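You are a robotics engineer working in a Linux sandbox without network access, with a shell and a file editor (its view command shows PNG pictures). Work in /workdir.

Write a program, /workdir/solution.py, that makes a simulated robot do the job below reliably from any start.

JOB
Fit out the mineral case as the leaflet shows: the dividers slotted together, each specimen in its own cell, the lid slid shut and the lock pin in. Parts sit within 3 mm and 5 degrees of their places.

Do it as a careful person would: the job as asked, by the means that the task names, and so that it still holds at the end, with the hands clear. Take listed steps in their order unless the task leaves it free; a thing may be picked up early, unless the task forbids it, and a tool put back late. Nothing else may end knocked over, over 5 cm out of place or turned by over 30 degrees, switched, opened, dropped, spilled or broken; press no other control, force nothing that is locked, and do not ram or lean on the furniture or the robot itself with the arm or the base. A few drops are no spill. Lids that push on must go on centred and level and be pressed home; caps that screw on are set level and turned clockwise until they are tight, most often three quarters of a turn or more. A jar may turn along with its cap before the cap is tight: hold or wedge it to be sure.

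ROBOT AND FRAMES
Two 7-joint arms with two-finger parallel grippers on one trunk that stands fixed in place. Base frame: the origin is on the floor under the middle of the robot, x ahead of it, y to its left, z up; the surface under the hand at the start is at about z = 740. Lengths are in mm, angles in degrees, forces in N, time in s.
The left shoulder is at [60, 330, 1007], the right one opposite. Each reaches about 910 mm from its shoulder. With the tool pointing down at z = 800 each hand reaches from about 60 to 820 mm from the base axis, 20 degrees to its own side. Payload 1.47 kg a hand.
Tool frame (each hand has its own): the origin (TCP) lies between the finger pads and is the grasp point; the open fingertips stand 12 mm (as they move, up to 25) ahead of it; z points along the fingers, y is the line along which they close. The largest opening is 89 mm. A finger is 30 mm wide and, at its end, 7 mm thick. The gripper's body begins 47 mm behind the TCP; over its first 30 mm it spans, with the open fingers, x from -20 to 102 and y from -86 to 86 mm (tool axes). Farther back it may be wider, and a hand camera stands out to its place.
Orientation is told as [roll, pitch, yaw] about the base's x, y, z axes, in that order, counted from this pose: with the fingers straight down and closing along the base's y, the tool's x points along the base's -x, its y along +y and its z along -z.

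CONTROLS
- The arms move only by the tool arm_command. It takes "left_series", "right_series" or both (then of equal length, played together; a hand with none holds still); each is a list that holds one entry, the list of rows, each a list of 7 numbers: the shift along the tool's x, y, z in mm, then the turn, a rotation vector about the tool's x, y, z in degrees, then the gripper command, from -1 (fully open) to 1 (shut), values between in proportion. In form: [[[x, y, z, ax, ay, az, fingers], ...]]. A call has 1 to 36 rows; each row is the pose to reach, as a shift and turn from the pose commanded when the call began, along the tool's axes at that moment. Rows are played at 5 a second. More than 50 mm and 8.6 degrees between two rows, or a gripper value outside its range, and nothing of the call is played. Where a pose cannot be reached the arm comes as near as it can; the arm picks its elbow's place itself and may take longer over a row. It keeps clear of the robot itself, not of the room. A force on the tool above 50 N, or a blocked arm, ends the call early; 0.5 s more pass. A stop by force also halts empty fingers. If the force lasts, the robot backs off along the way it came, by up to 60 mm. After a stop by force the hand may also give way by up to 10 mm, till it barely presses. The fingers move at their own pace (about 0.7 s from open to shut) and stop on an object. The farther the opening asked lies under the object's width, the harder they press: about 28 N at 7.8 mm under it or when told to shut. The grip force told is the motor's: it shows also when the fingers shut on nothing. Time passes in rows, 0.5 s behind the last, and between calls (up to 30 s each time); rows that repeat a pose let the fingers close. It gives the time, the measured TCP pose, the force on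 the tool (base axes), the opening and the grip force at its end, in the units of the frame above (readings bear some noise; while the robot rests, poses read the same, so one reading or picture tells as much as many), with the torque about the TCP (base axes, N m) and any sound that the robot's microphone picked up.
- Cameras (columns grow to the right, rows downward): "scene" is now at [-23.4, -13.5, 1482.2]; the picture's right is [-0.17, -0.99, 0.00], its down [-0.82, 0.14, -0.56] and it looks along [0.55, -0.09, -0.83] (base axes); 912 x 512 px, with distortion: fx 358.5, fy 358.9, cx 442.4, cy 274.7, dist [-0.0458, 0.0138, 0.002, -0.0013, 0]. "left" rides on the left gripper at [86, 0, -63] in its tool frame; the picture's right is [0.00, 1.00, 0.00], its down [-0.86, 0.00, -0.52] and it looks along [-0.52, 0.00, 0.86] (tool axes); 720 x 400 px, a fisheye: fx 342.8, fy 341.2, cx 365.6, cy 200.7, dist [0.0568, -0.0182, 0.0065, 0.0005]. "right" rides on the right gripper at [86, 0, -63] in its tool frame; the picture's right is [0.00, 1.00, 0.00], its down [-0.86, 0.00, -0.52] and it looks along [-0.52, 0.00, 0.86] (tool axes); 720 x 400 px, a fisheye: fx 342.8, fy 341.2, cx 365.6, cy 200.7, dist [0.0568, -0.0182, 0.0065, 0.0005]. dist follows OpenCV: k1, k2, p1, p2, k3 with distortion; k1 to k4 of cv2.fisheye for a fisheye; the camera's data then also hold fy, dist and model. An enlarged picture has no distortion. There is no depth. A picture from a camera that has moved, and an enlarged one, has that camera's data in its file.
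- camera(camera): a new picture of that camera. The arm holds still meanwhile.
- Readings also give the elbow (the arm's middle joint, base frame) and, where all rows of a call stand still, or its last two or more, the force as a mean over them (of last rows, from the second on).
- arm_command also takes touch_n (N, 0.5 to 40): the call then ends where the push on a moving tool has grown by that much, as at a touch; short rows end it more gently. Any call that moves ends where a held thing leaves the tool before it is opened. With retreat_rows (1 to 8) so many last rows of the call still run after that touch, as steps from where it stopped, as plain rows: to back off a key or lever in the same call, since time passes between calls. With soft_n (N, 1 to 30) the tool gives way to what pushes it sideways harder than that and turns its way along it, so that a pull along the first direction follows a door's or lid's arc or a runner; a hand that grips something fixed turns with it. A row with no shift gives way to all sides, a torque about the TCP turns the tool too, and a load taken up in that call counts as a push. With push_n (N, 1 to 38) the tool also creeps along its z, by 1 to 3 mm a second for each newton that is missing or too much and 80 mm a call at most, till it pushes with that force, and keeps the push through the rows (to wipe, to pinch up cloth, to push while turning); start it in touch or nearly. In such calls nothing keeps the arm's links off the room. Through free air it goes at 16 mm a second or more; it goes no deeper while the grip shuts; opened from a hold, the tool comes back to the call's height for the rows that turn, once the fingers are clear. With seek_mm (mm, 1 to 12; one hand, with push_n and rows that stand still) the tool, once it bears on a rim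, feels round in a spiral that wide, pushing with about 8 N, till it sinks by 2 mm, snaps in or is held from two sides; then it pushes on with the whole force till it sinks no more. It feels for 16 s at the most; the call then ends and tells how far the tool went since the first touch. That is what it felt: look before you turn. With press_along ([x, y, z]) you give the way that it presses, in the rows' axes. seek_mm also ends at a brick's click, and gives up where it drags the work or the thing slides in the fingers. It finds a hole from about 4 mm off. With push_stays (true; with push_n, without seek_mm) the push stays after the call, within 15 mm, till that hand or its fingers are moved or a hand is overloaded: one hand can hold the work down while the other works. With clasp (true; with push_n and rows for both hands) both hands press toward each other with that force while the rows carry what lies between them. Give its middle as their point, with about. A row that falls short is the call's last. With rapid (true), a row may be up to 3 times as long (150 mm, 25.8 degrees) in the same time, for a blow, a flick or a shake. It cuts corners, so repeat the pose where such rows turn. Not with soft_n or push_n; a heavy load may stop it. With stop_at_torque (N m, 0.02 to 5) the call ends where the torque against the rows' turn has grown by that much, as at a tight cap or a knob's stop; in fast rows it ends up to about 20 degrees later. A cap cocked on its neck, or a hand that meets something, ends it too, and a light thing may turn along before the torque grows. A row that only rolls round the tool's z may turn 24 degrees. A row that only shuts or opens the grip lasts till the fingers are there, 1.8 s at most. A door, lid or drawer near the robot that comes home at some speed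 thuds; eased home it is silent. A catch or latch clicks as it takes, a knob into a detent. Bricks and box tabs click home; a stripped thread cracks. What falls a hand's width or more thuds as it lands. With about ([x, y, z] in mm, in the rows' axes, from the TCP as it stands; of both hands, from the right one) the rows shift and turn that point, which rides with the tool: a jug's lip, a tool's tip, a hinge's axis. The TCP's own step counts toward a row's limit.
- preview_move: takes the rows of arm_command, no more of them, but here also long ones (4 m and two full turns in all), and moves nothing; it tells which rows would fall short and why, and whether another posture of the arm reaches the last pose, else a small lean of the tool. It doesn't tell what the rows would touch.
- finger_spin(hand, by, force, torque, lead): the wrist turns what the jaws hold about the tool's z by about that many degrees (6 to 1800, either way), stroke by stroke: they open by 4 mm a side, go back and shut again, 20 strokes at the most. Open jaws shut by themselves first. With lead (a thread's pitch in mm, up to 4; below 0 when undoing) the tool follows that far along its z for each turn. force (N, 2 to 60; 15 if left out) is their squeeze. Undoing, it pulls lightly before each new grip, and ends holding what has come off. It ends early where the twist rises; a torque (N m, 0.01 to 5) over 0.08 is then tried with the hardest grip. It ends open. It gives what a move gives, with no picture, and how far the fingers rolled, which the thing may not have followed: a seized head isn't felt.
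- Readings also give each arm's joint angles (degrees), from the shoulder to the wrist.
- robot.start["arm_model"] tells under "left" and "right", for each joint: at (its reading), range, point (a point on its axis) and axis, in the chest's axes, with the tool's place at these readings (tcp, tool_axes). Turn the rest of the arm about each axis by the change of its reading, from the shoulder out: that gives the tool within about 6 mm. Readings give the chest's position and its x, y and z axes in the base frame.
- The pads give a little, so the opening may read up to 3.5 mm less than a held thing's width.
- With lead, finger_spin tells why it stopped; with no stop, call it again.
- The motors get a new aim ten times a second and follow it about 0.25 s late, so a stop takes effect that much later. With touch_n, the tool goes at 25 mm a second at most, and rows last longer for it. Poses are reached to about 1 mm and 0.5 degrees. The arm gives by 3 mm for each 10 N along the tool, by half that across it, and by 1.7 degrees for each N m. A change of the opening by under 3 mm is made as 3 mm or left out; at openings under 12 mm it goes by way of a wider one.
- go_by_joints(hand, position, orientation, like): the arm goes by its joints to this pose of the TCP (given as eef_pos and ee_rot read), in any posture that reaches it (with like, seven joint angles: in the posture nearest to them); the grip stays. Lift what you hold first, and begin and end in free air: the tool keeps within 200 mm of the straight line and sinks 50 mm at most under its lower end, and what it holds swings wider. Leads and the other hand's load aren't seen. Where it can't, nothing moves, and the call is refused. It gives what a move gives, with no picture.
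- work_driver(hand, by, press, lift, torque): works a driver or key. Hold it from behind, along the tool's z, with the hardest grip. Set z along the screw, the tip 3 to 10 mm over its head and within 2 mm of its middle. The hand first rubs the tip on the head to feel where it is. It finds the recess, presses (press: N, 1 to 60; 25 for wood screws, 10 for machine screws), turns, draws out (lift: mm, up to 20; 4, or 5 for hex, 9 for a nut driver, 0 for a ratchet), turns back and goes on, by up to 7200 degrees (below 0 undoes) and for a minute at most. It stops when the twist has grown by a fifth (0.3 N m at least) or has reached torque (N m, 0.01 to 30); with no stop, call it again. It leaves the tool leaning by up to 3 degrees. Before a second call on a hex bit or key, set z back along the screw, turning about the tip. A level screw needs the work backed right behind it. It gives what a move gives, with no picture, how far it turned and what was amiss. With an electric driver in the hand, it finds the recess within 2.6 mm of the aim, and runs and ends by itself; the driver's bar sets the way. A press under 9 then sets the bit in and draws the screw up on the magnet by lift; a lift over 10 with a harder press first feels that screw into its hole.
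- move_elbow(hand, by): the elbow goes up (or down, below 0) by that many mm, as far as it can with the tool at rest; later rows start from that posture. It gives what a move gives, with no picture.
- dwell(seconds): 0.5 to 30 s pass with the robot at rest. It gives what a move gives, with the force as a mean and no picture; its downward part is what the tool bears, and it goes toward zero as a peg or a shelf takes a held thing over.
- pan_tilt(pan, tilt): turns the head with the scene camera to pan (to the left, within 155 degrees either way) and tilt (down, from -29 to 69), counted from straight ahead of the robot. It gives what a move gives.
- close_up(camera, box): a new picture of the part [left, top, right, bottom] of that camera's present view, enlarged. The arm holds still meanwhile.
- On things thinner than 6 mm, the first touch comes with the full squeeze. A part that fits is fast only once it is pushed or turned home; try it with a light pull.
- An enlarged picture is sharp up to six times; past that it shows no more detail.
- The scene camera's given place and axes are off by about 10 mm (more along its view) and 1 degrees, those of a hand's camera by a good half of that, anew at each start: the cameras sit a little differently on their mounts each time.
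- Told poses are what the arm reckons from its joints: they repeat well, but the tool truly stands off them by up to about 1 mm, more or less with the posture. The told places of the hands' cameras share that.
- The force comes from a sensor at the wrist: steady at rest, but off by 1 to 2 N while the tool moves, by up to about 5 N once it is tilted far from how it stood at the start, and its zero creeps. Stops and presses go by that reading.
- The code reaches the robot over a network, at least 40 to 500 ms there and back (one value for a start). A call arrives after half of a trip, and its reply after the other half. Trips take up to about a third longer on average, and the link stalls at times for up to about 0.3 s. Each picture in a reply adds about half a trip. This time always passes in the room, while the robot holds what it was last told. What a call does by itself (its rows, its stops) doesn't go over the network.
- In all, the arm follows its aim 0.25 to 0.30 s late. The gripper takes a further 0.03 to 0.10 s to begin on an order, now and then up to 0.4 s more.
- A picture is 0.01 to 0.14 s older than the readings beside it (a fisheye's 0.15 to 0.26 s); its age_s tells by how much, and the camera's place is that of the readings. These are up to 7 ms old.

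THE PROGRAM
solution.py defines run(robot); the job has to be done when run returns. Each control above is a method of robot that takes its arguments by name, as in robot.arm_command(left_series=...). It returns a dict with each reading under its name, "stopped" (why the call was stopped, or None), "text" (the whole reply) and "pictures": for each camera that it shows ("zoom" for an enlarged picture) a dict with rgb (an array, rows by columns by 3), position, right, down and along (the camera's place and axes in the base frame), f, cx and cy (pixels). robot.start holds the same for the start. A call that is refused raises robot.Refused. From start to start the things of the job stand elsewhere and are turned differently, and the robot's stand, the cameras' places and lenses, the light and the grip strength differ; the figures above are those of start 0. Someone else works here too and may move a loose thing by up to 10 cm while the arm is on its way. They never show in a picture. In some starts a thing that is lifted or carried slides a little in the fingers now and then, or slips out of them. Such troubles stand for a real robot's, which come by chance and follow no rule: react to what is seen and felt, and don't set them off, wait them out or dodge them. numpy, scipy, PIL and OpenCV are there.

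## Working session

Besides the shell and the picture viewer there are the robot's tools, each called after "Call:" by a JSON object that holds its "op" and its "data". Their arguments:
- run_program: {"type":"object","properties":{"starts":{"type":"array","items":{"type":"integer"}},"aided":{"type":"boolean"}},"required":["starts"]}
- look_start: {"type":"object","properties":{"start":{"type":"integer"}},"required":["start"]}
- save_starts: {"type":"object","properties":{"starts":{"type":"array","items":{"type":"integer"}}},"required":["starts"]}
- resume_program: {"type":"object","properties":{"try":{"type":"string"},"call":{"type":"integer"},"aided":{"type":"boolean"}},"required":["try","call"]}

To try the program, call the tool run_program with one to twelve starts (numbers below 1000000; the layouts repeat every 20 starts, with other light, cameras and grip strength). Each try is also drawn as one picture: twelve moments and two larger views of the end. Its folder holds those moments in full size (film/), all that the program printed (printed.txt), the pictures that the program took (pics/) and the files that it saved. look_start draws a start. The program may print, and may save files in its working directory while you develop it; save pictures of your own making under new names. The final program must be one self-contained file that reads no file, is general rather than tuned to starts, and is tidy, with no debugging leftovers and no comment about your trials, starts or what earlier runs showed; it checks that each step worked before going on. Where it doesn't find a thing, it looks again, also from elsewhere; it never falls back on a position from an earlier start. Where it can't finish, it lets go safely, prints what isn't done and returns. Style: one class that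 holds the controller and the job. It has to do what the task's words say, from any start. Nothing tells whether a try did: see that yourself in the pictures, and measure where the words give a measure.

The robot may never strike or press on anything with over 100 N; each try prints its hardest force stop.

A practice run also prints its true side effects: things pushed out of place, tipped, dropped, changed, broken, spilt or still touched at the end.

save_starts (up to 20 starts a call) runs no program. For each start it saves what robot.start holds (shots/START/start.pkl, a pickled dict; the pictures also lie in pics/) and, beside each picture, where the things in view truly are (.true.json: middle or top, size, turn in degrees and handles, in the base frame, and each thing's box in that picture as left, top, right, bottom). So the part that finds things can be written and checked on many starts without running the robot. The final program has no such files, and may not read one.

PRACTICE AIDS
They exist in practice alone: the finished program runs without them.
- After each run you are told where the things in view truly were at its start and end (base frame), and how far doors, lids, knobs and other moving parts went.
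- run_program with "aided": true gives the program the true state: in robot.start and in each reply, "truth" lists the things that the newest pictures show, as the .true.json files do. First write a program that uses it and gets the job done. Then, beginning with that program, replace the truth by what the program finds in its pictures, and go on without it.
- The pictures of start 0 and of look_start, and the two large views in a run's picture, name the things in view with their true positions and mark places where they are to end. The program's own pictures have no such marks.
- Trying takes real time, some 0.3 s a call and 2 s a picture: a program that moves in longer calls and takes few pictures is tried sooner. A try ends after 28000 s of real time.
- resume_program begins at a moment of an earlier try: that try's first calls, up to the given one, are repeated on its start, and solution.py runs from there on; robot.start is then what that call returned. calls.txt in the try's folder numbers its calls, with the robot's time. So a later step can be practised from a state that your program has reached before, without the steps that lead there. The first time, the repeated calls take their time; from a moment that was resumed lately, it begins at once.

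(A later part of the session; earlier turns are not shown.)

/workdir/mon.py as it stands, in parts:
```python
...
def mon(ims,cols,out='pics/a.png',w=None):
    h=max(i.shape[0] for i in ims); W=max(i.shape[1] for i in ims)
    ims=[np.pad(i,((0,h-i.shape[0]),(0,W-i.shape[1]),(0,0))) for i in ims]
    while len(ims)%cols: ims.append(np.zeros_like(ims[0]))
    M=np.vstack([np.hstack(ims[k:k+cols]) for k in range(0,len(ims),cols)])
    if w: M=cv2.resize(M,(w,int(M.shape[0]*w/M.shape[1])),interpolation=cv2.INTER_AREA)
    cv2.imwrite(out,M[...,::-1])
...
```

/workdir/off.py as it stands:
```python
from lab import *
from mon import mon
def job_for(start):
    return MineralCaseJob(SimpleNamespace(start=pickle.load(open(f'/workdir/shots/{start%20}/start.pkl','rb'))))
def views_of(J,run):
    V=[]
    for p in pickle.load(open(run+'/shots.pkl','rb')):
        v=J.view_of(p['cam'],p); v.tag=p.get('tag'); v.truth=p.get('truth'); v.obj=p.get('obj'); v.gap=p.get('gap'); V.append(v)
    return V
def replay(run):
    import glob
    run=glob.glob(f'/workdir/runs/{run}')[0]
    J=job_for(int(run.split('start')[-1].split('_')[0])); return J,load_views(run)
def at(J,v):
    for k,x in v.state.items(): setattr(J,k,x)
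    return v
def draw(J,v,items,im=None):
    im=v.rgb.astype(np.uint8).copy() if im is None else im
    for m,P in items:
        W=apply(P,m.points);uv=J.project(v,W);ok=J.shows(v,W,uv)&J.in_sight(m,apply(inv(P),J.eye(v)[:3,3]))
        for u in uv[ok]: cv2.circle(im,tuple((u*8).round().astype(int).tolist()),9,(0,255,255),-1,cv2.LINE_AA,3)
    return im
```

```bash
cd /workdir; ls runs/020_start3; grep -h "=====\|TROUBLE\|END" runs/020_start3/log.txt | cut -c1-400; W=200 ./lg 020_start3 "===== insert_pin" 75
```

```text
calls.txt
film
film.png
log.txt
pics
printed.txt
solution.py
state0.pkl
state100.pkl
state152.pkl
state167.pkl
state191.pkl
state215.pkl
state235.pkl
state255.pkl
state275.pkl
state295.pkl
state315.pkl
state335.pkl
state355.pkl
state379.pkl
state403.pkl
state423.pkl
state448.pkl
state56.pkl
state72.pkl
state86.pkl
views.pkl
   ===== prepare () after call 0 real 0
   ===== seat_divider (0,) after call 56 real 109
   ===== seat_divider (1,) after call 72 real 138
   ===== seat_divider (2,) after call 86 real 160
   ===== seat_divider (3,) after call 100 real 184
   ===== seat_divider (4,) after call 152 real 285
   ===== place_specimen ('pyrite',) after call 167 real 314
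   ===== place_specimen ('malachite',) after call 191 real 344
   ===== place_specimen ('quartz',) after call 215 real 378
   ===== place_specimen ('garnet',) after call 235 real 401
   ===== place_specimen ('lapis',) after call 255 real 420
   ===== place_specimen ('calcite',) after call 275 real 444
   ===== place_specimen ('obsidian',) after call 295 real 464
   ===== place_specimen ('sulphur',) after call 315 real 486
   ===== place_specimen ('amethyst',) after call 335 real 509
   ===== place_specimen ('galena',) after call 355 real 532
   ===== place_specimen ('rhodonite',) after call 379 real 564
   ===== place_specimen ('amazonite',) after call 403 real 593
   ===== slide_lid () after call 423 real 617
   ===== insert_pin () after call 448 real 660
   TROUBLE the pin does not go home
   END s [50, 1, 17]; s [-58, 0, 17]; s [-4, 0, 17]; l [-3, -28, 17]; l [-4, 27, 17]; pyr [0, 0, 15] 0; mal [0, 0, 15] 0; qua [-1, 1, 15] 1; gar [0, 1, 13] 0; lap [0, 0, 14] 0; cal [-1, 0, 13] 0; obs [1, 0, 15] 0; sul [0, 1, 15] 0; ame [2, 0, 15] 0; gal [2, -1, 14] 0
   ===== insert_pin () after call 448 real 660
#449 t754.8  right=4 -> [399.6, -330.3, 999.9] [0.1, 0.1, 179.9] F[0.8, 0.0, 0.1] gap 35.6  
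#450 t756.2 go_by_joints hand=right position=[250.0, -560.0, 1050.0] -> [249.0, -560.7, 1050.3] [-0.1, 0.3, -180.0] F[-0.2, 0.0, 0.3] gap 35.6  
#451 close_up scene
#452 close_up scene
#453 close_up scene
#454 close_up scene
#455 close_up scene
#456 close_up scene
   find survey (434.5 -239.4 740.0 | yaw -85.50 tilt 0.0) moved [ 0.1 -0.5  0.   0.   0.   0.2] score 0.84/620
#457 camera scene
   SURVEY (435.0 -239.2 740.0 | yaw -85.70 tilt 0.0) {'pin': [[392.0, -678.0]]}
#458 camera scene
#459 t760.7 go_by_joints hand=right position=[400.0, -330.0, 1000.0] -> [400.0, -329.8, 999.7] [0.4, -0.1, -179.8] F[0.4, 0.0, -0.3] gap 35.6  
#460 t763.6  right=11 -> [442.9, -333.8, 932.0] [0.0, -0.4, 94.1] F[0.5, 0.0, -0.4] gap 35.6  
#462 close_up right
   find find_hole (434.4 -238.2 779.3 | yaw -85.67 tilt 0.0) moved [-1.1 -0.5 -1.7  0.   0.   0. ] score 0.85/234
#463 t768.5  right=12 -> [382.8, -677.3, 842.4] [0.1, 0.1, 179.9] F[0.3, 0.2, 0.0] gap 31.6  
#465 close_up right
   find inspect (388.2 -677.6 746.4 | yaw 0.58 tilt 0.0) moved [-3.3 -0.1 -0.6  0.   0.   0.6] score 0.92/124
#466 t771.1  right=2 -> [380.7, -678.2, 790.8] [-0.3, 0.2, -179.6] F[-0.2, -0.1, 0.4] gap 31.6  
#467 t773.2  right=7 touch_n=5.0 -> [380.8, -678.0, 765.7] [-0.3, 0.2, -179.6] F[0.4, -0.1, 0.1] gap 31.6  
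   feel grasp left 0.0
#468 t774.9  right=3 -> [380.8, -678.1, 765.9] [-0.3, 0.2, -179.6] F[0.4, -0.2, 0.2] gap 13.9  
#469 t776.4  right=4 -> [380.8, -678.7, 791.2] [-0.3, 0.2, -179.6] F[0.4, 0.2, 0.1] gap 13.9  
#470 t781.3  right=21 -> [483.6, -640.2, 812.4] [-0.2, -0.3, 53.1] F[0.7, -0.2, 0.2] gap 13.9  
#471 t784.0  right=10 touch_n=4.0 -> [483.8, -639.9, 775.2] [-0.2, -0.3, 53.1] F[0.3, 0.1, -0.1] gap 13.9  
   feel set_down left 0.0
#472 t785.5  right=4 touch_n=3.0 -> [484.0, -640.0, 766.1] [-0.2, -0.3, 53.1] F[-0.2, 0.4, 1.8] gap 13.9  
   feel set_down left 0.0
#473 t787.0  right=3 -> [483.7, -640.1, 765.2] [-0.2, -0.3, 53.1] F[0.8, -0.4, 0.9] gap 32.5  
#474 t788.7  right=5 -> [483.1, -639.4, 825.0] [-0.2, -0.3, 53.1] F[0.2, 0.2, 0.2] gap 32.5  
#475 t790.0  right=3 -> [483.8, -640.1, 842.5] [-0.2, -0.3, 53.1] F[0.7, -0.3, 0.1] gap 32.5  
#477 close_up right
   find inspect (478.2 -645.3 745.6 | yaw -127.08 tilt 0.0) moved [ 1.3 -1.2 -1.4  0.   0.  -0.2] score 0.94/124
#478 t794.0  right=9 -> [486.9, -633.2, 823.5] [0.4, 50.3, 53.1] F[0.9, -0.1, 0.5] gap 32.5  
#479 t795.1  right=2 -> [486.1, -633.0, 775.0] [0.5, 50.3, 53.1] F[0.2, 0.4, 0.6] gap 32.5  
#480 t797.0  right=11 touch_n=3.0 -> [486.4, -632.8, 767.5] [0.4, 50.2, 53.1] F[0.3, 0.1, 0.9] gap 32.5 STOP r6 dF as much as was asked; the commanded pose now lies on the row's line, as far along as 
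   feel insert_pin left 12.1
#481 t797.9  right=1 -> [486.0, -632.9, 768.5] [0.4, 50.2, 53.1] F[0.0, 0.0, 0.5] gap 32.5  
#482 t799.6  right=3 -> [486.1, -632.9, 768.5] [0.4, 50.2, 53.1] F[0.1, 0.3, 0.5] gap 13.9  
#484 close_up right
   track insert_pin (476.3 -645.5 745.6 | yaw -126.41 tilt 0.0) moved [ 1.3 -1.4  0.   0.   0.   0.7] score 0.98/95
#485 t802.5  right=4 -> [485.9, -633.0, 793.3] [0.4, 50.2, 53.1] F[0.5, -0.2, 0.0] gap 13.9  
#486 t807.2  right=20 -> [444.6, -374.5, 870.0] [0.5, -39.9, 94.6] F[0.3, 0.5, -0.2] gap 13.9  
#487 t808.2  right=1 -> [444.9, -374.7, 844.5] [0.6, -39.9, 94.4] F[0.2, 0.3, -0.2] gap 13.9  
#489 close_up right
   track insert_pin (442.5 -351.6 829.1 | yaw -85.51 tilt 89.9) moved [ 0.1  0.  -0.   0.   0.   0. ] score 0.96/91
#490 t812.3  right=10 touch_n=4.0 -> [445.4, -375.3, 824.8] [1.4, -39.6, 93.9] F[0.1, 0.1, -0.3] gap 13.9  
   feel insert_pin left 0.0
#491 t813.8  right=3 -> [445.4, -375.3, 824.8] [1.3, -39.5, 93.9] F[0.3, 0.1, -0.1] gap 23.6  
#492 t815.5  right=5 -> [449.1, -413.9, 871.1] [1.3, -39.5, 94.0] F[0.1, 0.3, -0.2] gap 23.6  
#493 t817.4  right=6 -> [441.8, -351.7, 866.8] [-0.1, 0.3, 94.3] F[0.5, 0.1, -0.2] gap 0.0  
#495 close_up right
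#496 t822.4  right=15 touch_n=6.0 -> [442.1, -351.6, 837.8] [0.0, 0.2, 94.3] F[0.5, 0.2, 0.7] gap 0.0 STOP r15 dF as much as was asked; the commanded pose now lies on the row's line, as far along as t
   feel press_pin left 7.7
#497 t824.5  right=6 touch_n=30.0 -> [445.7, -351.9, 837.8] [-0.1, -0.3, 94.3] F[0.1, 0.3, 1.9] gap 0.0 STOP r6 dF as much as was asked; the commanded pose now lies on the row's line, as far along as 
   feel press_pin left 13.9
#498 t826.5  right=2 -> [442.9, -351.9, 886.3] [0.1, 0.1, 94.3] F[0.4, 0.0, 0.1] gap 0.0  
#500 close_up right
   TROUBLE the pin does not go home
#501 t829.4  right=3 -> [442.8, -352.1, 886.3] [0.1, 0.1, 94.3] F[0.2, 0.0, 0.1] gap 8.1  
#502 t831.0  right=5 -> [443.0, -352.3, 946.6] [0.0, 0.1, 94.2] F[0.2, 0.3, 0.2] gap 8.1  
#503 t834.0  right=11 -> [399.1, -329.5, 999.6] [0.0, 0.3, -180.0] F[1.0, 0.1, -0.1] gap 8.1  
#504 t835.7 go_by_joints hand=right position=[250.0, -560.0, 1050.0] -> [250.2, -559.8, 1049.8] [0.1, 0.3, 180.0] F[0.6, 0.0, 0.1] gap 8.1  
#505 close_up scene
#506 close_up scene
#507 close_up scene
#508 close_up scene
#509 close_up scene
#510 close_up scene
   find survey (434.5 -239.3 740.0 | yaw -85.48 tilt 0.0) moved [ 0.  -0.4  0.   0.   0.   0.2] score 0.82/619
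#511 camera scene
   SURVEY (435.0 -239.2 740.0 | yaw -85.70 tilt 0.0) {'pin': [[855.0, -14.0]]}
#512 close_up scene
```

```bash
cd /workdir; cat mon.py; cat > v.py <<'E'
import sys
from off import *
J,V=replay(sys.argv[1]); ns=[int(a) for a in sys.argv[2:]]
if not ns: print([(n,v.by) for n,v in V.items()])
else: mon([V[n].rgb.astype(np.uint8) for n in ns])
E
python3 v.py 020_start3 462 489 495 500; grep -h "feel press_pin\|feel insert_pin" runs/019_start8/log.txt runs/020_start0/log.txt; W=200 ./lg 020_start0 "===== insert_pin" 75 | tail -22
```

```text
import sys,pickle,cv2,numpy as np
def mon(ims,cols,out='pics/a.png',w=None):
    h=max(i.shape[0] for i in ims); W=max(i.shape[1] for i in ims)
    ims=[np.pad(i,((0,h-i.shape[0]),(0,W-i.shape[1]),(0,0))) for i in ims]
    while len(ims)%cols: ims.append(np.zeros_like(ims[0]))
    M=np.vstack([np.hstack(ims[k:k+cols]) for k in range(0,len(ims),cols)])
    if w: M=cv2.resize(M,(w,int(M.shape[0]*w/M.shape[1])),interpolation=cv2.INTER_AREA)
    cv2.imwrite(out,M[...,::-1])
if __name__=='__main__':
    S=pickle.load(open(sys.argv[1]+'/shots.pkl','rb'))
    mon([S[int(k)]['rgb'] for k in sys.argv[2].split(',')],int(sys.argv[3]),w=int(sys.argv[4]) if len(sys.argv)>4 else None)
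   feel insert_pin left 10.9
   feel insert_pin left 0.0
   feel press_pin left 5.5
   feel insert_pin left 11.0
   feel insert_pin left 0.0
   feel press_pin left 5.4
#491 t836.4  right=3 -> [452.2, -613.5, 768.2] [-0.3, 50.0, 51.0] F[0.4, 0.1, 0.2] gap 14.0  
#493 close_up right
   track insert_pin (442.6 -625.6 746.5 | yaw -128.55 tilt 0.0) moved [ 0.9 -0.1  0.   0.   0.   0. ] score 0.99/90
#494 t839.1  right=4 -> [451.5, -613.4, 793.2] [-0.2, 50.0, 51.1] F[0.2, -0.1, -0.2] gap 14.0  
#495 t844.7  right=24 -> [549.1, -6.5, 871.1] [0.3, -39.9, 114.8] F[0.3, -0.1, 0.1] gap 14.0  
#496 t845.5  right=1 -> [549.3, -6.8, 846.8] [0.2, -39.9, 114.8] F[0.0, -0.1, 0.1] gap 14.0  
#498 close_up right
   track insert_pin (539.9 13.0 831.2 | yaw -64.93 tilt 89.9) moved [-0.   0.   0.  -0.  -0.  -0.1] score 0.96/90
#499 t849.4  right=10 touch_n=4.0 -> [547.4, -8.9, 826.5] [0.0, -40.3, 115.0] F[0.3, -0.2, 0.0] gap 14.0  
   feel insert_pin left 0.0
#500 t850.8  right=3 -> [547.0, -8.9, 826.2] [0.0, -40.3, 115.0] F[0.2, -0.3, 0.2] gap 23.8  
#501 t852.5  right=5 -> [563.5, -44.0, 872.6] [0.0, -40.3, 114.9] F[0.2, -0.2, 0.1] gap 23.8  
#502 t855.1  right=6 -> [536.9, 11.2, 867.6] [-0.1, 0.0, 114.9] F[0.0, -0.1, 0.2] gap 0.0  
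#504 close_up right
#505 t860.1  right=15 touch_n=6.0 -> [537.3, 11.0, 837.7] [-0.1, 0.0, 115.4] F[0.3, -0.1, 0.9] gap 0.0 STOP r15 dF as much as was asked; the commanded pose now lies on the row's line, as far along as 
   feel press_pin left 5.4
#506 t861.3  right=2 -> [538.2, 11.2, 888.9] [-0.1, 0.0, 114.9] F[-0.1, -0.2, 0.3] gap 0.0  
#508 close_up right
#509 t865.8  right=9 -> [400.1, -328.4, 1001.9] [0.3, -0.1, -179.8] F[-0.2, 0.0, 0.3] gap 0.0  
#510 t867.5 go_by_joints hand=right position=[250.0, -560.0, 1050.0] -> [249.8, -559.6, 1050.0] [-0.1, 0.1, -179.9] F[-0.2, 0.0, 0.4] gap 0.0  
#511 close_up scene
   END s [52, 0, 17]; s [-56, 0, 17]; s [-4, -1, 17]; l [-3, 27, 17]; l [-3, -27, 17]; pyr [1, -1, 15] 0; mal [2, 0, 15] 0; qua [1, -1, 15] 0; gar [2, 0, 13] 0; lap [1, 1, 14] -1; cal [1, -1, 13] -1; Traceback (most recent call last):
  File "/workdir/v.py", line 5, in <module>
    else: mon([V[n].rgb.astype(np.uint8) for n in ns])
          ~~~^^^^^^^^^^^^^^^^^^^^^^^^^^^^^^^^^^^^^^^^^
TypeError: mon() missing 1 required positional argument: 'cols'
```

View /workdir/pics/a.png

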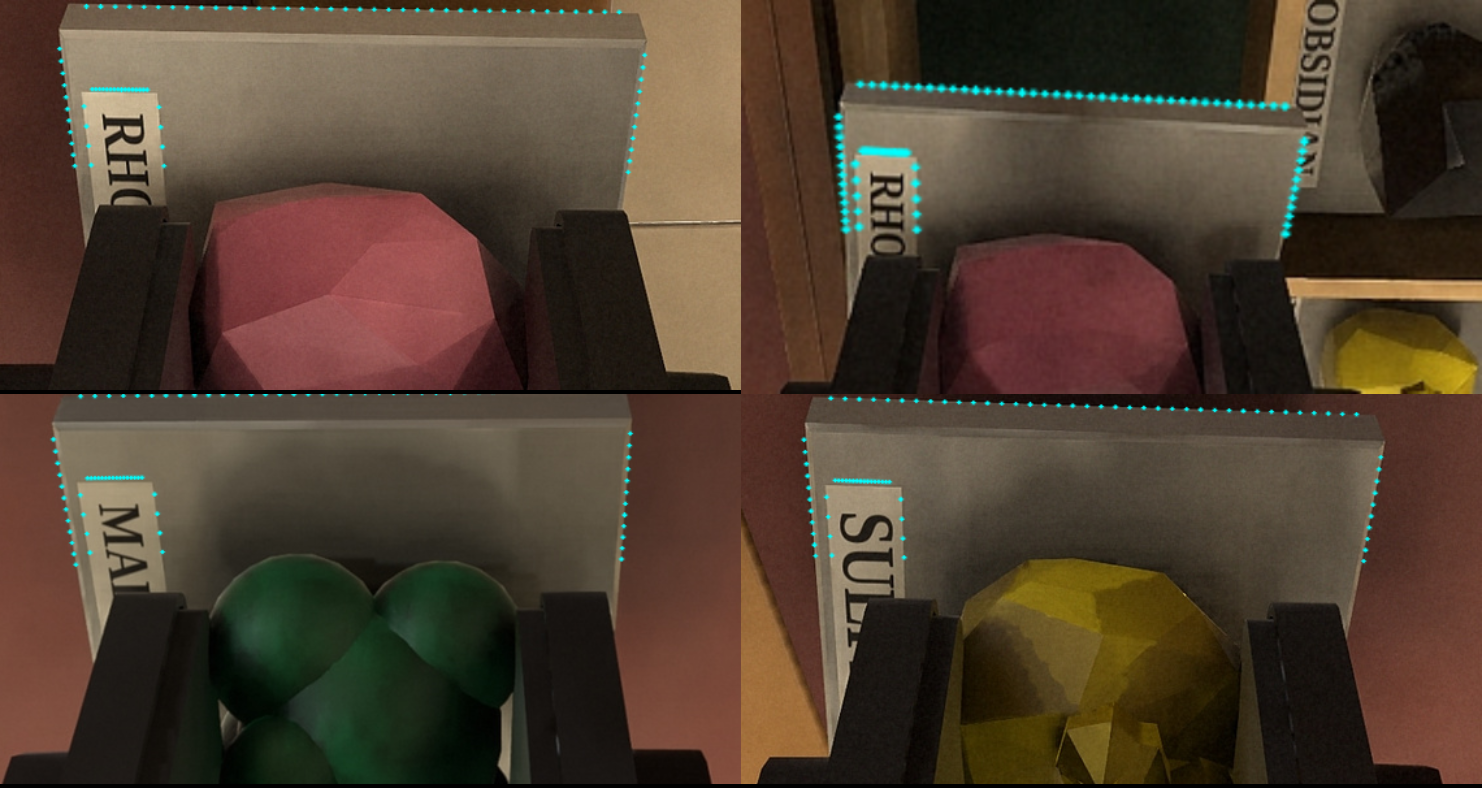

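```bash
cd /workdir; cat > v.py <<'E'
import sys
from off import *
J,V=replay(sys.argv[1]); ns=[int(a) for a in sys.argv[2:]]
if not ns: print([(n,v.by) for n,v in V.items()])
else: mon([V[n].rgb.astype(np.uint8) for n in ns],2 if len(ns)<7 else 3,w=1400)
E
python3 v.py 020_start3 462 489 495 500
```

```text
(no output)
```

View /workdir/pics/a.png

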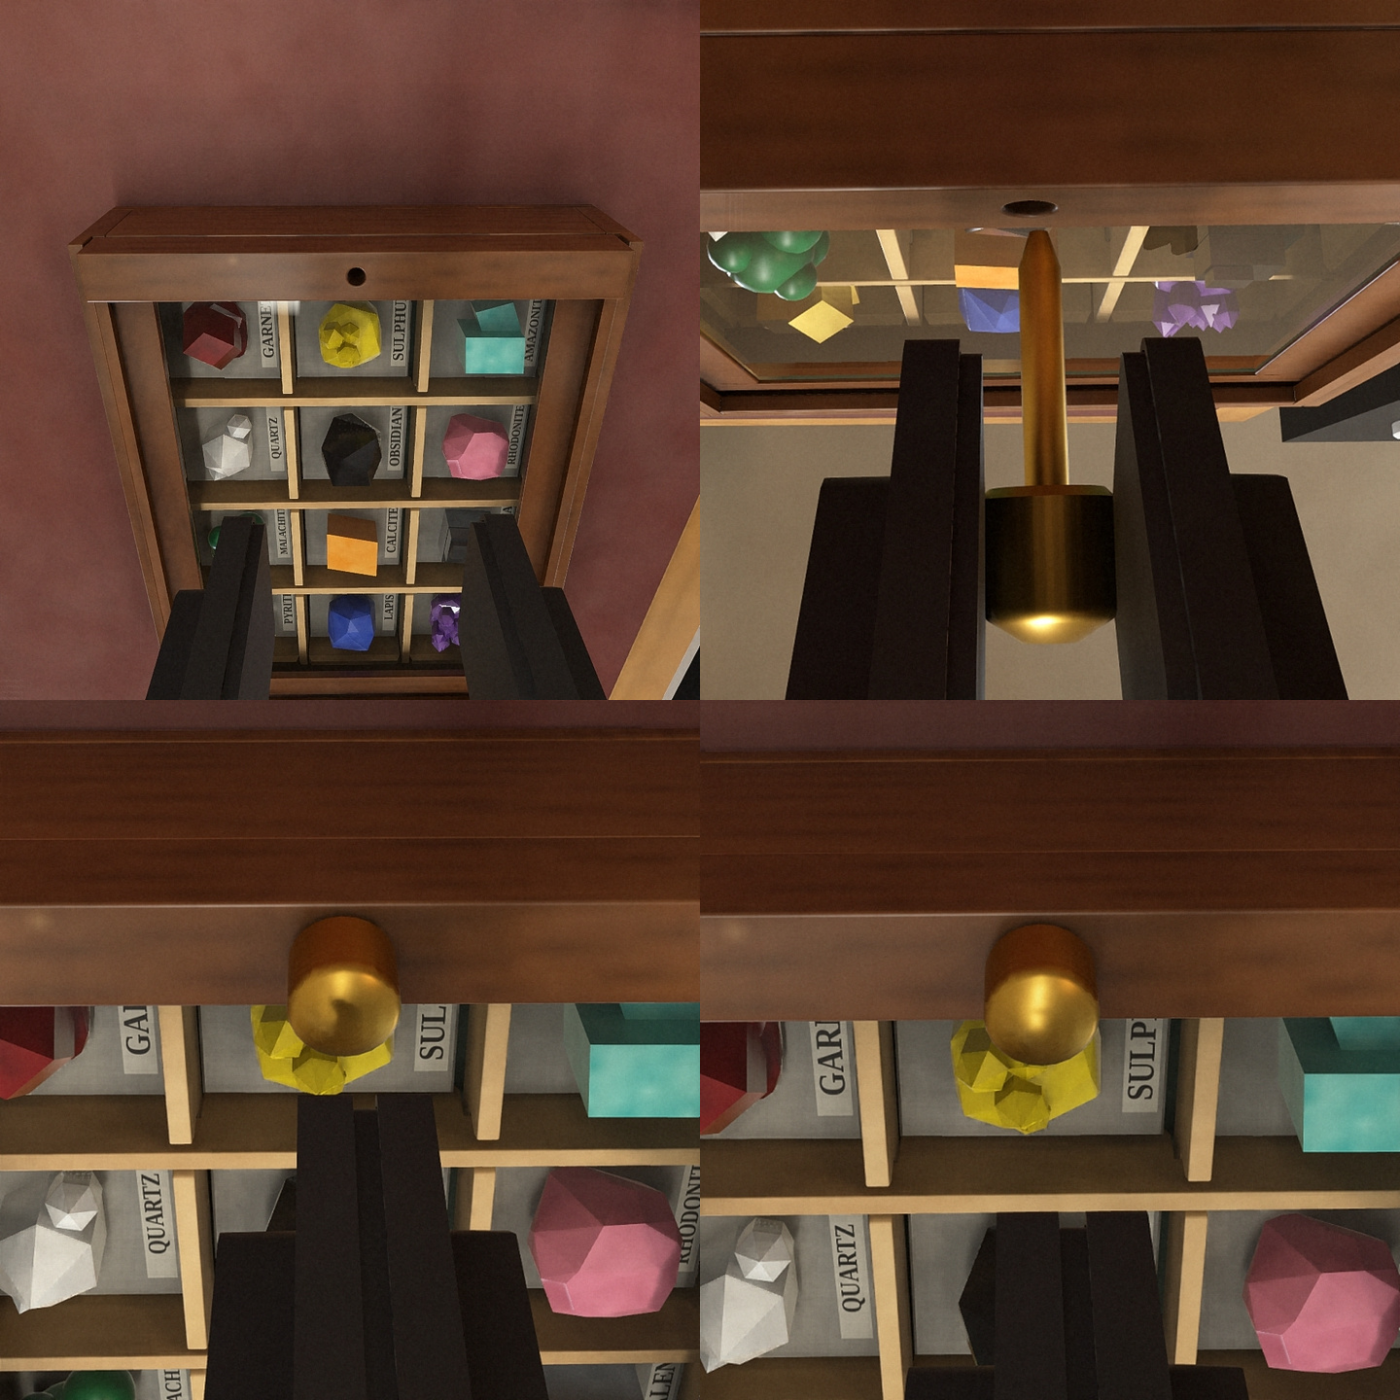

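```bash
cd /workdir; grep -h "find_hole" runs/019_start8/log.txt runs/020_start*/log.txt | cut -c1-200; W=170 ./lg 020_start3 "===== seat_divider .3" 54 | grep -v "close_up\|camera"
```

```text
   find find_hole (534.9 -157.8 781.5 | yaw -88.05 tilt 0.0) moved [-0.3 -1.   0.5  0.   0.  -0. ] score 0.80/229
   find find_hole (489.5 115.1 781.4 | yaw -64.88 tilt 0.0) moved [-0.5 -1.   0.4  0.   0.  -0.1] score 0.88/226
   find find_hole (434.4 -238.2 779.3 | yaw -85.67 tilt 0.0) moved [-1.1 -0.5 -1.7  0.   0.   0. ] score 0.85/234
   find find_hole (434.3 -238.9 779.7 | yaw -85.69 tilt 0.0) moved [-0.4 -0.7 -1.3  0.   0.   0. ] score 0.80/235
   find find_hole (434.5 -238.9 779.4 | yaw -85.73 tilt 0.0) moved [-0.4 -0.4 -1.6  0.   0.  -0. ] score 0.80/235
   find find_hole (434.5 -239.0 779.4 | yaw -85.73 tilt 0.0) moved [-0.2 -0.4 -1.6  0.   0.  -0. ] score 0.80/234
   find find_hole (434.3 -238.9 779.5 | yaw -85.72 tilt 0.0) moved [-0.4 -0.6 -1.5  0.   0.  -0. ] score 0.79/235
   find find_hole (519.1 24.7 779.7 | yaw -113.47 tilt 0.0) moved [-10.   -0.   -1.3   0.    0.   -0. ] score 0.88/222
   find find_hole (519.0 24.6 779.7 | yaw -113.46 tilt 0.0) moved [-0.8 -0.1 -1.3  0.   0.  -0. ] score 0.89/232
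   find find_hole (518.9 24.5 779.6 | yaw -113.47 tilt 0.0) moved [-0.7 -0.2 -1.4  0.   0.  -0. ] score 0.86/233
   find find_hole (518.8 24.7 779.8 | yaw -113.45 tilt 0.0) moved [-0.8 -0.4 -1.2  0.   0.   0. ] score 0.90/233
   find find_hole (518.8 24.6 779.8 | yaw -113.45 tilt 0.0) moved [-0.8 -0.3 -1.2  0.   0.  -0. ] score 0.90/233
   ===== seat_divider (3,) after call 100 real 184
#101 t194.5  right=15 -> [346.2, -516.1, 887.1] [0.2, -0.1, 87.1] F[-0.2, 0.0, 0.0] gap 18.0  
   find inspect (343.6 -508.2 747.2 | yaw 86.28 tilt 0.0) moved [-0.4  2.8  0.2  0.   0.  -0.7] score 0.99/124
#104 t197.4  right=3 -> [342.2, -514.0, 802.8] [-0.2, -0.2, 86.3] F[0.3, 0.1, -0.1] gap 18.0  
#105 t199.5  right=7 touch_n=5.0 -> [342.6, -514.4, 778.5] [-0.2, -0.2, 86.4] F[0.1, 0.1, -0.1] gap 18.0  
   feel grasp left 0.0
#106 t201.2  right=3 -> [342.5, -514.3, 778.4] [-0.2, -0.2, 86.4] F[-0.1, 0.1, 0.0] gap 4.0  
#107 t202.7  right=4 -> [342.8, -514.1, 803.8] [-0.3, -0.2, 86.4] F[0.0, -0.2, -0.2] gap 4.0  
#108 t206.6  right=16 -> [433.5, -234.9, 830.1] [-0.3, 0.2, -175.6] F[-0.2, 0.2, -0.2] gap 4.0  
   track refit_case (434.1 -239.7 740.4 | yaw -85.47 tilt 0.0) moved [-0.   0.2  0.4  0.   0.   0. ] score 0.82/273
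   held moved [-0.6  1.  -0.   0.   0.3  0. ]
#111 t208.9  right=1 -> [440.4, -235.8, 826.6] [0.2, 0.0, -175.2] F[0.2, 0.2, -0.2] gap 4.0  
#112 t212.0  right=18 touch_n=6.0 -> [441.7, -235.6, 800.0] [0.0, 0.3, -175.2] F[1.7, 0.0, 0.7] gap 4.0 STOP r12 dF as much as was asked; the commanded pose now lies on t
   feel seat_divider left 26.0
#113 t213.4  right=4 -> [435.7, -234.6, 833.0] [0.3, -0.7, -175.7] F[3.5, -0.1, 2.6] gap 4.0  
   track refit_case (433.4 -239.9 740.4 | yaw -85.48 tilt 0.0) moved [ 0.1 -0.7  0.4  0.   0.  -0. ] score 0.92/287
   held moved [ 2.   1.3 -0.5  0.   3.2  0. ]
#116 t215.8  right=1 -> [442.1, -233.6, 826.0] [0.3, -4.0, -175.6] F[0.0, 0.0, -0.4] gap 4.0  
#117 t218.5  right=18 touch_n=6.0 -> [442.2, -233.3, 804.0] [0.3, -3.5, -175.7] F[0.1, 0.0, 1.0] gap 4.0 STOP r10 dF as much as was asked; the commanded pose now lies on 
   feel seat_divider left 30.0
#118 t220.0  right=4 -> [437.2, -234.3, 830.0] [0.1, -3.7, -175.1] F[0.4, 0.0, -0.1] gap 4.0  
   track refit_case (433.0 -239.7 740.3 | yaw -85.46 tilt 0.0) moved [-0.3 -0.4  0.3  0.   0.   0. ] score 0.87/278
   held moved [ 0.2 -0.  -0.4  0.   2.8 -0. ]
#121 t222.3  right=1 -> [444.2, -234.8, 825.7] [-0.4, -6.4, -175.6] F[0.3, 0.2, 0.0] gap 4.0  
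#122 t224.8  right=18 touch_n=6.0 -> [444.6, -233.6, 805.8] [-0.4, -5.9, -175.6] F[-0.1, -0.1, 0.2] gap 4.0 STOP r9 dF as much as was asked; the commanded pose now lies o
   feel seat_divider left 32.0
#123 t228.8  right=16 -> [342.9, -516.1, 825.2] [0.4, 0.2, 86.5] F[-0.4, 0.3, 0.0] gap 4.0  
#124 t231.4  right=10 touch_n=4.0 -> [343.1, -516.0, 789.1] [0.4, -0.1, 86.6] F[-0.2, -0.5, 2.8] gap 4.0  
   feel set_down left 0.0
#125 t232.9  right=4 touch_n=3.0 -> [342.5, -515.6, 778.6] [0.4, -0.1, 86.5] F[0.3, -0.6, 3.1] gap 4.0  
   feel set_down left 0.0
#126 t234.4  right=3 -> [342.7, -515.6, 777.9] [0.4, 0.4, 86.5] F[0.3, -0.3, 0.2] gap 13.9  
#127 t236.1  right=5 -> [342.9, -515.6, 837.9] [0.3, 0.4, 86.6] F[-0.1, -0.1, 0.3] gap 13.9  
#128 t239.4  right=13 -> [401.1, -329.7, 1000.9] [0.2, -0.3, -179.9] F[0.8, 0.6, 0.4] gap 13.9  
#129 t241.0 go_by_joints hand=right position=[250.0, -560.0, 1050.0] -> [249.1, -560.8, 1049.9] [-0.2, 0.3, 179.9] F[-0.1, -0.3, 0.1] gap 13.9  
   find survey (433.0 -239.7 740.0 | yaw -85.26 tilt 0.0) moved [0.  0.1 0.  0.  0.  0.2] score 0.91/1660
   SURVEY (433.0 -239.7 740.0 | yaw -85.46 tilt 0.0) {'short': [[344.0, -511.0]], 'pin': [[392.0, -678.0]], 'lid': [[565.0, -532.0]], 'malachite': [[262.0, 127.0]], 'obsi
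#138 t255.1 go_by_joints hand=right position=[400.0, -330.0, 1000.0] -> [400.3, -329.7, 999.8] [0.2, 0.1, -179.8] F[0.2, -0.3, 0.4] gap 13.9  
#139 t258.2  right=12 -> [341.9, -518.5, 887.6] [0.2, -0.5, 86.6] F[0.6, 0.2, 0.2] gap 18.0  
   find inspect (342.4 -511.3 747.2 | yaw 86.37 tilt 0.0) moved [-0.3  1.   0.2  0.   0.  -0.6] score 1.00/124
#142 t261.0  right=3 -> [341.4, -517.8, 803.6] [0.1, 0.0, 86.3] F[0.3, -0.4, 0.5] gap 18.0  
```

```bash
cd /workdir; W=170 ./lg 020_start5 "===== slide_lid" 150 | grep -v "close_up\|camera" | head -110
```

```text
   ===== slide_lid () after call 401 real 630
#402 t779.5  right=12 -> [579.8, -368.2, 921.0] [-0.2, -0.3, -174.0] F[-0.1, -0.2, -0.3] gap 36.3  
   find inspect (591.4 -482.7 739.8 | yaw 96.11 tilt 0.0) moved [-0.   1.1 -0.2  0.   0.   0.1] score 0.90/351
#405 t783.9  right=5 -> [399.2, -330.4, 999.0] [0.0, 0.2, -179.7] F[-0.2, -0.6, -0.4] gap 36.3  
#406 t786.6 go_by_joints hand=right position=[250.0, -560.0, 1050.0] -> [251.2, -559.3, 1050.3] [0.1, -0.1, -180.0] F[0.0, -0.6, -0.5] gap 36.3  
   find survey (496.7 -157.2 740.0 | yaw -90.54 tilt 0.0) moved [-0.2  0.3  0.   0.   0.   0.1] score 0.92/1557
   SURVEY (496.4 -157.4 740.0 | yaw -90.61 tilt 0.0) {'lid': [[592.0, -482.0]], 'pin': [[304.0, -568.0]]}
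#415 t799.4 go_by_joints hand=right position=[400.0, -330.0, 1000.0] -> [399.7, -330.0, 1000.0] [0.0, 0.0, -179.9] F[0.1, -0.6, -0.4] gap 36.3  
#416 t805.0  right=23 -> [498.4, -39.9, 875.9] [-0.2, 0.2, -0.7] F[-0.1, -0.6, -0.3] gap 25.1  
   find slide_case (496.3 -157.3 740.0 | yaw -90.56 tilt 0.0) moved [-0.1 -0.1  0.   0.   0.   0.1] score 0.75/617
#419 t808.8  right=2 -> [498.7, -38.2, 830.8] [0.2, -0.1, -0.3] F[-0.1, -0.7, -0.2] gap 25.1  
#420 t811.1  right=7 touch_n=5.0 -> [498.7, -38.7, 805.5] [0.2, -0.1, -0.3] F[-0.1, -0.7, -0.4] gap 25.1  
   feel grasp left 0.0
#421 t812.9  right=3 -> [498.6, -39.3, 805.9] [0.2, -0.2, -0.5] F[-0.9, -3.1, 0.4] gap 8.7  
#422 t821.1  right=36 -> [499.4, 132.5, 805.8] [0.1, 0.0, -0.7] F[-1.0, -6.9, 0.2] gap 8.7  
#423 t824.8  right=14 -> [566.1, 130.7, 805.9] [0.4, 0.1, -23.7] F[-1.3, -1.6, -0.3] gap 9.3  
#424 t826.6  right=3 -> [566.6, 131.4, 806.7] [0.2, -0.2, -24.5] F[-0.2, -0.5, -0.5] gap 24.5  
#425 t828.6  right=5 -> [566.0, 131.0, 867.6] [0.2, -0.2, -24.5] F[-0.3, -0.5, -0.7] gap 24.5  
#426 t832.7  right=15 -> [516.9, 22.8, 950.0] [0.0, 0.6, -142.4] F[0.1, -0.4, -0.4] gap 24.5  
   find locate_case (518.2 23.7 740.0 | yaw -113.47 tilt 0.0) moved [-1.7  1.2  0.   0.   0.   1.1] score 0.74/467
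#429 t838.2  right=9 -> [580.5, -369.6, 921.7] [0.0, -0.1, -173.9] F[-0.2, -0.4, -0.5] gap 35.6  
   find inspect (591.2 -482.8 739.8 | yaw 96.09 tilt 0.0) moved [-0.2  1.3 -0.2  0.   0.   0.1] score 0.89/351
#432 t842.4  right=5 -> [578.7, -369.4, 795.9] [0.2, -0.1, -173.9] F[-0.3, -0.2, -0.2] gap 35.6  
#433 t844.7  right=7 touch_n=5.0 -> [579.1, -369.9, 771.2] [0.2, -0.1, -173.9] F[0.3, -0.4, -0.3] gap 35.6  
   feel grasp left 0.0
#434 t846.7  right=3 -> [579.1, -369.7, 771.4] [0.1, 0.0, -173.9] F[-0.2, -0.5, -0.3] gap 16.1  
#435 t848.5  right=4 -> [579.2, -369.6, 796.4] [0.0, -0.1, -173.9] F[0.1, -0.8, -1.3] gap 16.1  
#436 t851.0  right=8 -> [419.4, -330.3, 845.6] [-0.1, 0.1, -169.7] F[0.0, -0.2, -1.8] gap 16.1  
#437 t855.7  right=18 -> [419.3, -330.8, 845.4] [0.2, 0.2, -29.8] F[0.0, -0.5, -1.8] gap 16.1  
#438 t857.2  right=3 -> [379.7, -295.6, 843.6] [-1.5, 0.0, -23.8] F[0.1, -0.5, -1.7] gap 16.1  
#442 t861.5  right=3 -> [381.0, -294.5, 826.9] [-1.0, -0.1, -23.3] F[-0.3, -0.6, -0.6] gap 16.1  
#443 t863.2  right=4 touch_n=6.0 -> [380.8, -294.5, 816.4] [-1.0, 0.0, -23.4] F[0.0, -0.8, -0.1] gap 16.1  
   feel slide_lid left 0.0
#444 t864.8  right=3 touch_n=6.0 -> [384.5, -285.7, 816.1] [-1.2, 0.0, -23.3] F[-0.1, -1.0, -0.3] gap 16.4  
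   feel slide_lid left 0.0
#445 t866.3  right=3 touch_n=6.0 -> [388.6, -275.8, 815.8] [-0.9, -0.3, -23.0] F[-0.4, -0.2, -0.7] gap 16.4  
   feel slide_lid left 0.0
#446 t868.3  right=5 touch_n=6.0 -> [395.1, -261.0, 815.3] [-0.6, 0.1, -23.1] F[-1.1, -0.7, -0.8] gap 16.4  
   feel slide_lid left 0.0
#447 t870.9  right=8 touch_n=6.0 -> [407.1, -233.0, 814.6] [-0.3, -0.1, -23.0] F[-0.1, -0.9, -0.2] gap 16.4  
   feel slide_lid left 0.0
#448 t873.5  right=8 touch_n=6.0 -> [418.6, -205.7, 813.9] [0.0, 0.1, -23.2] F[-1.0, -0.9, -0.4] gap 16.4  
   feel slide_lid left 0.0
#449 t877.6  right=30 touch_n=6.0 -> [440.2, -154.1, 815.0] [0.0, 0.1, -23.3] F[-1.1, 0.6, 0.9] gap 16.4 STOP r16 dF as much as was asked; the commanded pose now lies on 
   feel slide_lid left 62.7
   TROUBLE the lid jams in its grooves
#450 t883.1  right=23 -> [579.6, -370.1, 814.3] [-0.1, 0.5, -173.6] F[-0.2, 0.0, -1.5] gap 16.1  
#451 t886.1  right=10 touch_n=4.0 -> [579.6, -369.5, 777.6] [-0.1, 0.3, -173.8] F[0.0, -0.2, -1.9] gap 16.1  
   feel set_down left 0.0
#452 t887.5  right=4 touch_n=3.0 -> [580.2, -369.8, 776.8] [0.0, 0.2, -173.8] F[-0.1, -0.3, -1.1] gap 16.1 STOP r2 dF as much as was asked; the commanded pose now lies on
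   feel set_down left 8.1
#453 t889.2  right=3 -> [580.2, -369.8, 776.8] [0.0, 0.2, -173.8] F[-0.2, -0.3, -0.2] gap 36.3  
#454 t891.5  right=6 -> [579.5, -369.9, 836.8] [0.0, 0.2, -173.8] F[-0.4, -0.2, -0.2] gap 36.3  
#455 t893.9  right=7 -> [399.3, -329.7, 999.5] [0.1, 0.5, 179.8] F[-0.2, 0.1, -0.2] gap 36.3  
#456 t897.7 go_by_joints hand=right position=[250.0, -560.0, 1050.0] -> [249.6, -560.3, 1050.2] [-0.2, 0.0, -180.0] F[0.2, -0.5, -0.1] gap 36.3  
   find survey (519.0 23.4 740.0 | yaw -113.34 tilt 0.0) moved [-0.   0.8  0.   0.   0.   0.1] score 0.94/1548
   SURVEY (518.2 23.7 740.0 | yaw -113.47 tilt 0.0) {'lid': [[592.0, -482.0]], 'pin': [[304.0, -568.0]]}
#465 t910.0 go_by_joints hand=right position=[400.0, -330.0, 1000.0] -> [399.6, -330.3, 999.6] [0.2, -0.1, -179.9] F[-0.4, -0.2, -0.1] gap 36.3  
#466 t912.8  right=5 -> [580.6, -368.9, 921.7] [-0.2, 0.2, -174.2] F[-0.5, -0.3, -0.4] gap 36.3  
   find inspect (593.1 -483.4 739.7 | yaw 96.22 tilt 0.0) moved [-0.9 -0.5 -0.3  0.   0.   0.2] score 0.89/351
#469 t916.1  right=1 -> [580.4, -370.0, 921.6] [-0.2, 0.2, -173.7] F[-0.3, -0.3, -0.5] gap 36.3  
   find inspect (593.0 -483.2 739.9 | yaw 96.25 tilt 0.0) moved [0.2 0.1 0.2 0.  0.  0. ] score 0.91/351
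#472 t920.4  right=5 -> [579.9, -370.6, 796.1] [0.1, 0.0, -173.7] F[-0.2, -0.9, -0.7] gap 36.3  
#473 t922.8  right=7 touch_n=5.0 -> [579.8, -370.4, 770.7] [0.3, 0.0, -173.7] F[0.0, -0.2, -0.3] gap 36.3  
   feel grasp left 0.0
#474 t924.8  right=3 -> [579.8, -370.5, 770.9] [0.3, 0.0, -173.8] F[-0.3, 0.1, -0.3] gap 16.1  
#475 t927.4  right=4 -> [580.3, -370.1, 795.3] [0.1, 0.0, -173.7] F[-0.1, -0.1, -1.6] gap 16.1  
#476 t929.9  right=8 -> [419.9, -331.0, 843.6] [0.0, 0.2, -169.6] F[0.0, -0.2, -1.8] gap 16.1  
#477 t934.5  right=18 -> [420.0, -330.3, 843.3] [-0.2, -0.3, -29.9] F[-0.2, -0.4, -1.3] gap 16.1  
#478 t936.0  right=3 -> [379.7, -295.5, 841.6] [-1.6, -0.2, -23.5] F[0.0, 0.3, -1.6] gap 16.1  
#482 t940.3  right=3 -> [381.1, -294.7, 826.9] [-1.5, -0.2, -23.5] F[0.0, -0.1, -1.7] gap 16.1  
#483 t942.1  right=4 touch_n=6.0 -> [381.2, -295.0, 816.3] [-1.1, 0.0, -23.6] F[0.0, -0.8, -0.5] gap 16.1  
   feel slide_lid left 0.0
#484 t943.7  right=3 touch_n=6.0 -> [385.3, -285.4, 815.6] [-1.4, -0.1, -23.5] F[0.0, -0.1, -1.6] gap 16.1  
   feel slide_lid left 0.0
#485 t945.3  right=3 touch_n=6.0 -> [388.9, -275.8, 815.2] [-1.2, 0.0, -23.6] F[-0.2, -0.4, -1.6] gap 16.1  
   feel slide_lid left 0.0
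#486 t947.3  right=5 touch_n=6.0 -> [395.8, -260.8, 814.6] [-0.9, 0.1, -23.6] F[-0.4, -0.3, -1.6] gap 16.1  
   feel slide_lid left 0.0
#487 t949.8  right=8 touch_n=6.0 -> [407.6, -233.4, 814.2] [-0.5, -0.2, -23.6] F[-0.1, -0.3, -1.9] gap 16.1  
   feel slide_lid left 0.0
#488 t952.4  right=8 touch_n=6.0 -> [419.8, -206.3, 813.0] [-0.2, 0.0, -23.6] F[-0.2, -0.3, -1.6] gap 16.1  
   feel slide_lid left 0.0
#489 t959.3  right=30 touch_n=6.0 -> [467.1, -96.3, 813.0] [-0.2, 0.0, -23.6] F[-0.2, -0.6, -1.7] gap 16.1  
   feel slide_lid left 0.0
#490 t962.2  right=9 touch_n=8.0 -> [474.9, -81.9, 812.4] [-0.2, 0.1, -23.5] F[-2.4, -7.1, 0.1] gap 16.1  
   feel slide_lid left 0.0
#491 t964.8  right=3 -> [474.7, -81.9, 812.2] [-0.1, -0.1, -23.5] F[-0.5, -0.4, -0.6] gap 36.3  
#492 t966.7  right=5 -> [475.4, -77.7, 872.8] [-0.1, -0.1, -23.5] F[-0.2, -0.4, -0.8] gap 36.3  
   ===== insert_pin () after call 492 real 808
#493 t971.7  right=20 -> [401.4, -329.4, 1000.7] [0.2, 0.0, 179.8] F[0.1, -0.3, -0.1] gap 36.3  
#494 t973.5 go_by_joints hand=right position=[250.0, -560.0, 1050.0] -> [249.5, -559.9, 1049.6] [0.0, 0.0, 179.9] F[0.4, -0.3, -0.2] gap 36.3  
   find survey (515.2 15.5 740.0 | yaw -113.45 tilt 0.0) moved [8.7 0.5 0.  0.  0.  0. ] score 0.81/665
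   SURVEY (515.2 15.5 740.0 | yaw -113.45 tilt 0.0) {'pin': [[304.0, -568.0]]}
#503 t982.0 go_by_joints hand=left position=[400.0, 330.0, 1000.0] -> [400.2, 329.9, 999.3] [0.0, -0.2, -179.7] F[-0.6, 0.2, -0.3] gap 25.1  
#504 t985.9  left=15 -> [475.7, -71.6, 932.0] [0.0, -0.3, 66.1] F[-0.1, 0.2, 0.4] gap 36.0  
   find find_hole (519.1 24.7 779.7 | yaw -113.47 tilt 0.0) moved [-10.   -0.   -1.3   0.    0.   -0. ] score 0.88/222
#507 t993.0  left=15 -> [401.2, 329.2, 999.9] [0.1, 0.1, -180.0] F[-0.2, 0.3, -0.2] gap 36.0  
#508 t995.5 go_by_joints hand=left position=[200.0, 640.0, 1050.0] -> [199.5, 640.0, 1050.6] [-0.1, 0.1, -120.1] F[-0.5, 0.5, 0.0] gap 36.0  
#510 t998.7 go_by_joints hand=right position=[400.0, -330.0, 1000.0] -> [399.4, -331.0, 999.6] [0.2, -0.1, -180.0] F[-0.4, -0.2, -0.7] gap 36.3  
#511 t1003.3  right=14 -> [306.5, -559.8, 841.6] [0.2, 0.0, 79.9] F[-0.4, -0.5, -0.6] gap 32.5  
   find inspect (303.1 -567.2 745.6 | yaw -96.07 tilt 0.0) moved [-0.5 -1.5 -1.4  0.   0.   3.9] score 0.88/124
   TROUBLE there is no room to take the pin up
#514 t1007.3  right=3 -> [306.4, -559.9, 841.7] [0.2, 0.0, 79.9] F[-0.1, -0.4, -0.9] gap 40.3  
#515 t1009.2  right=5 -> [306.1, -559.9, 901.9] [0.1, 0.0, 79.9] F[-0.6, -0.5, -0.5] gap 40.3  
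#516 t1012.8  right=13 -> [398.5, -329.0, 1001.6] [0.2, 0.3, -179.9] F[-0.1, -0.5, -0.7] gap 40.3  
#517 t1014.6 go_by_joints hand=right position=[250.0, -560.0, 1050.0] -> [249.3, -560.1, 1049.7] [-0.2, 0.0, 179.9] F[-0.2, -0.1, -0.6] gap 40.3  
```

```bash
cd /workdir; python3 - <<'E'
from off import *
J,V=replay('020_start5'); J3,V3=replay('020_start3')
mon([V[n].rgb.astype(np.uint8) for n in (440,480)]+[V3[n].rgb.astype(np.uint8) for n in (110,115)],2,w=1300)
E
```

```text
(no output)
```

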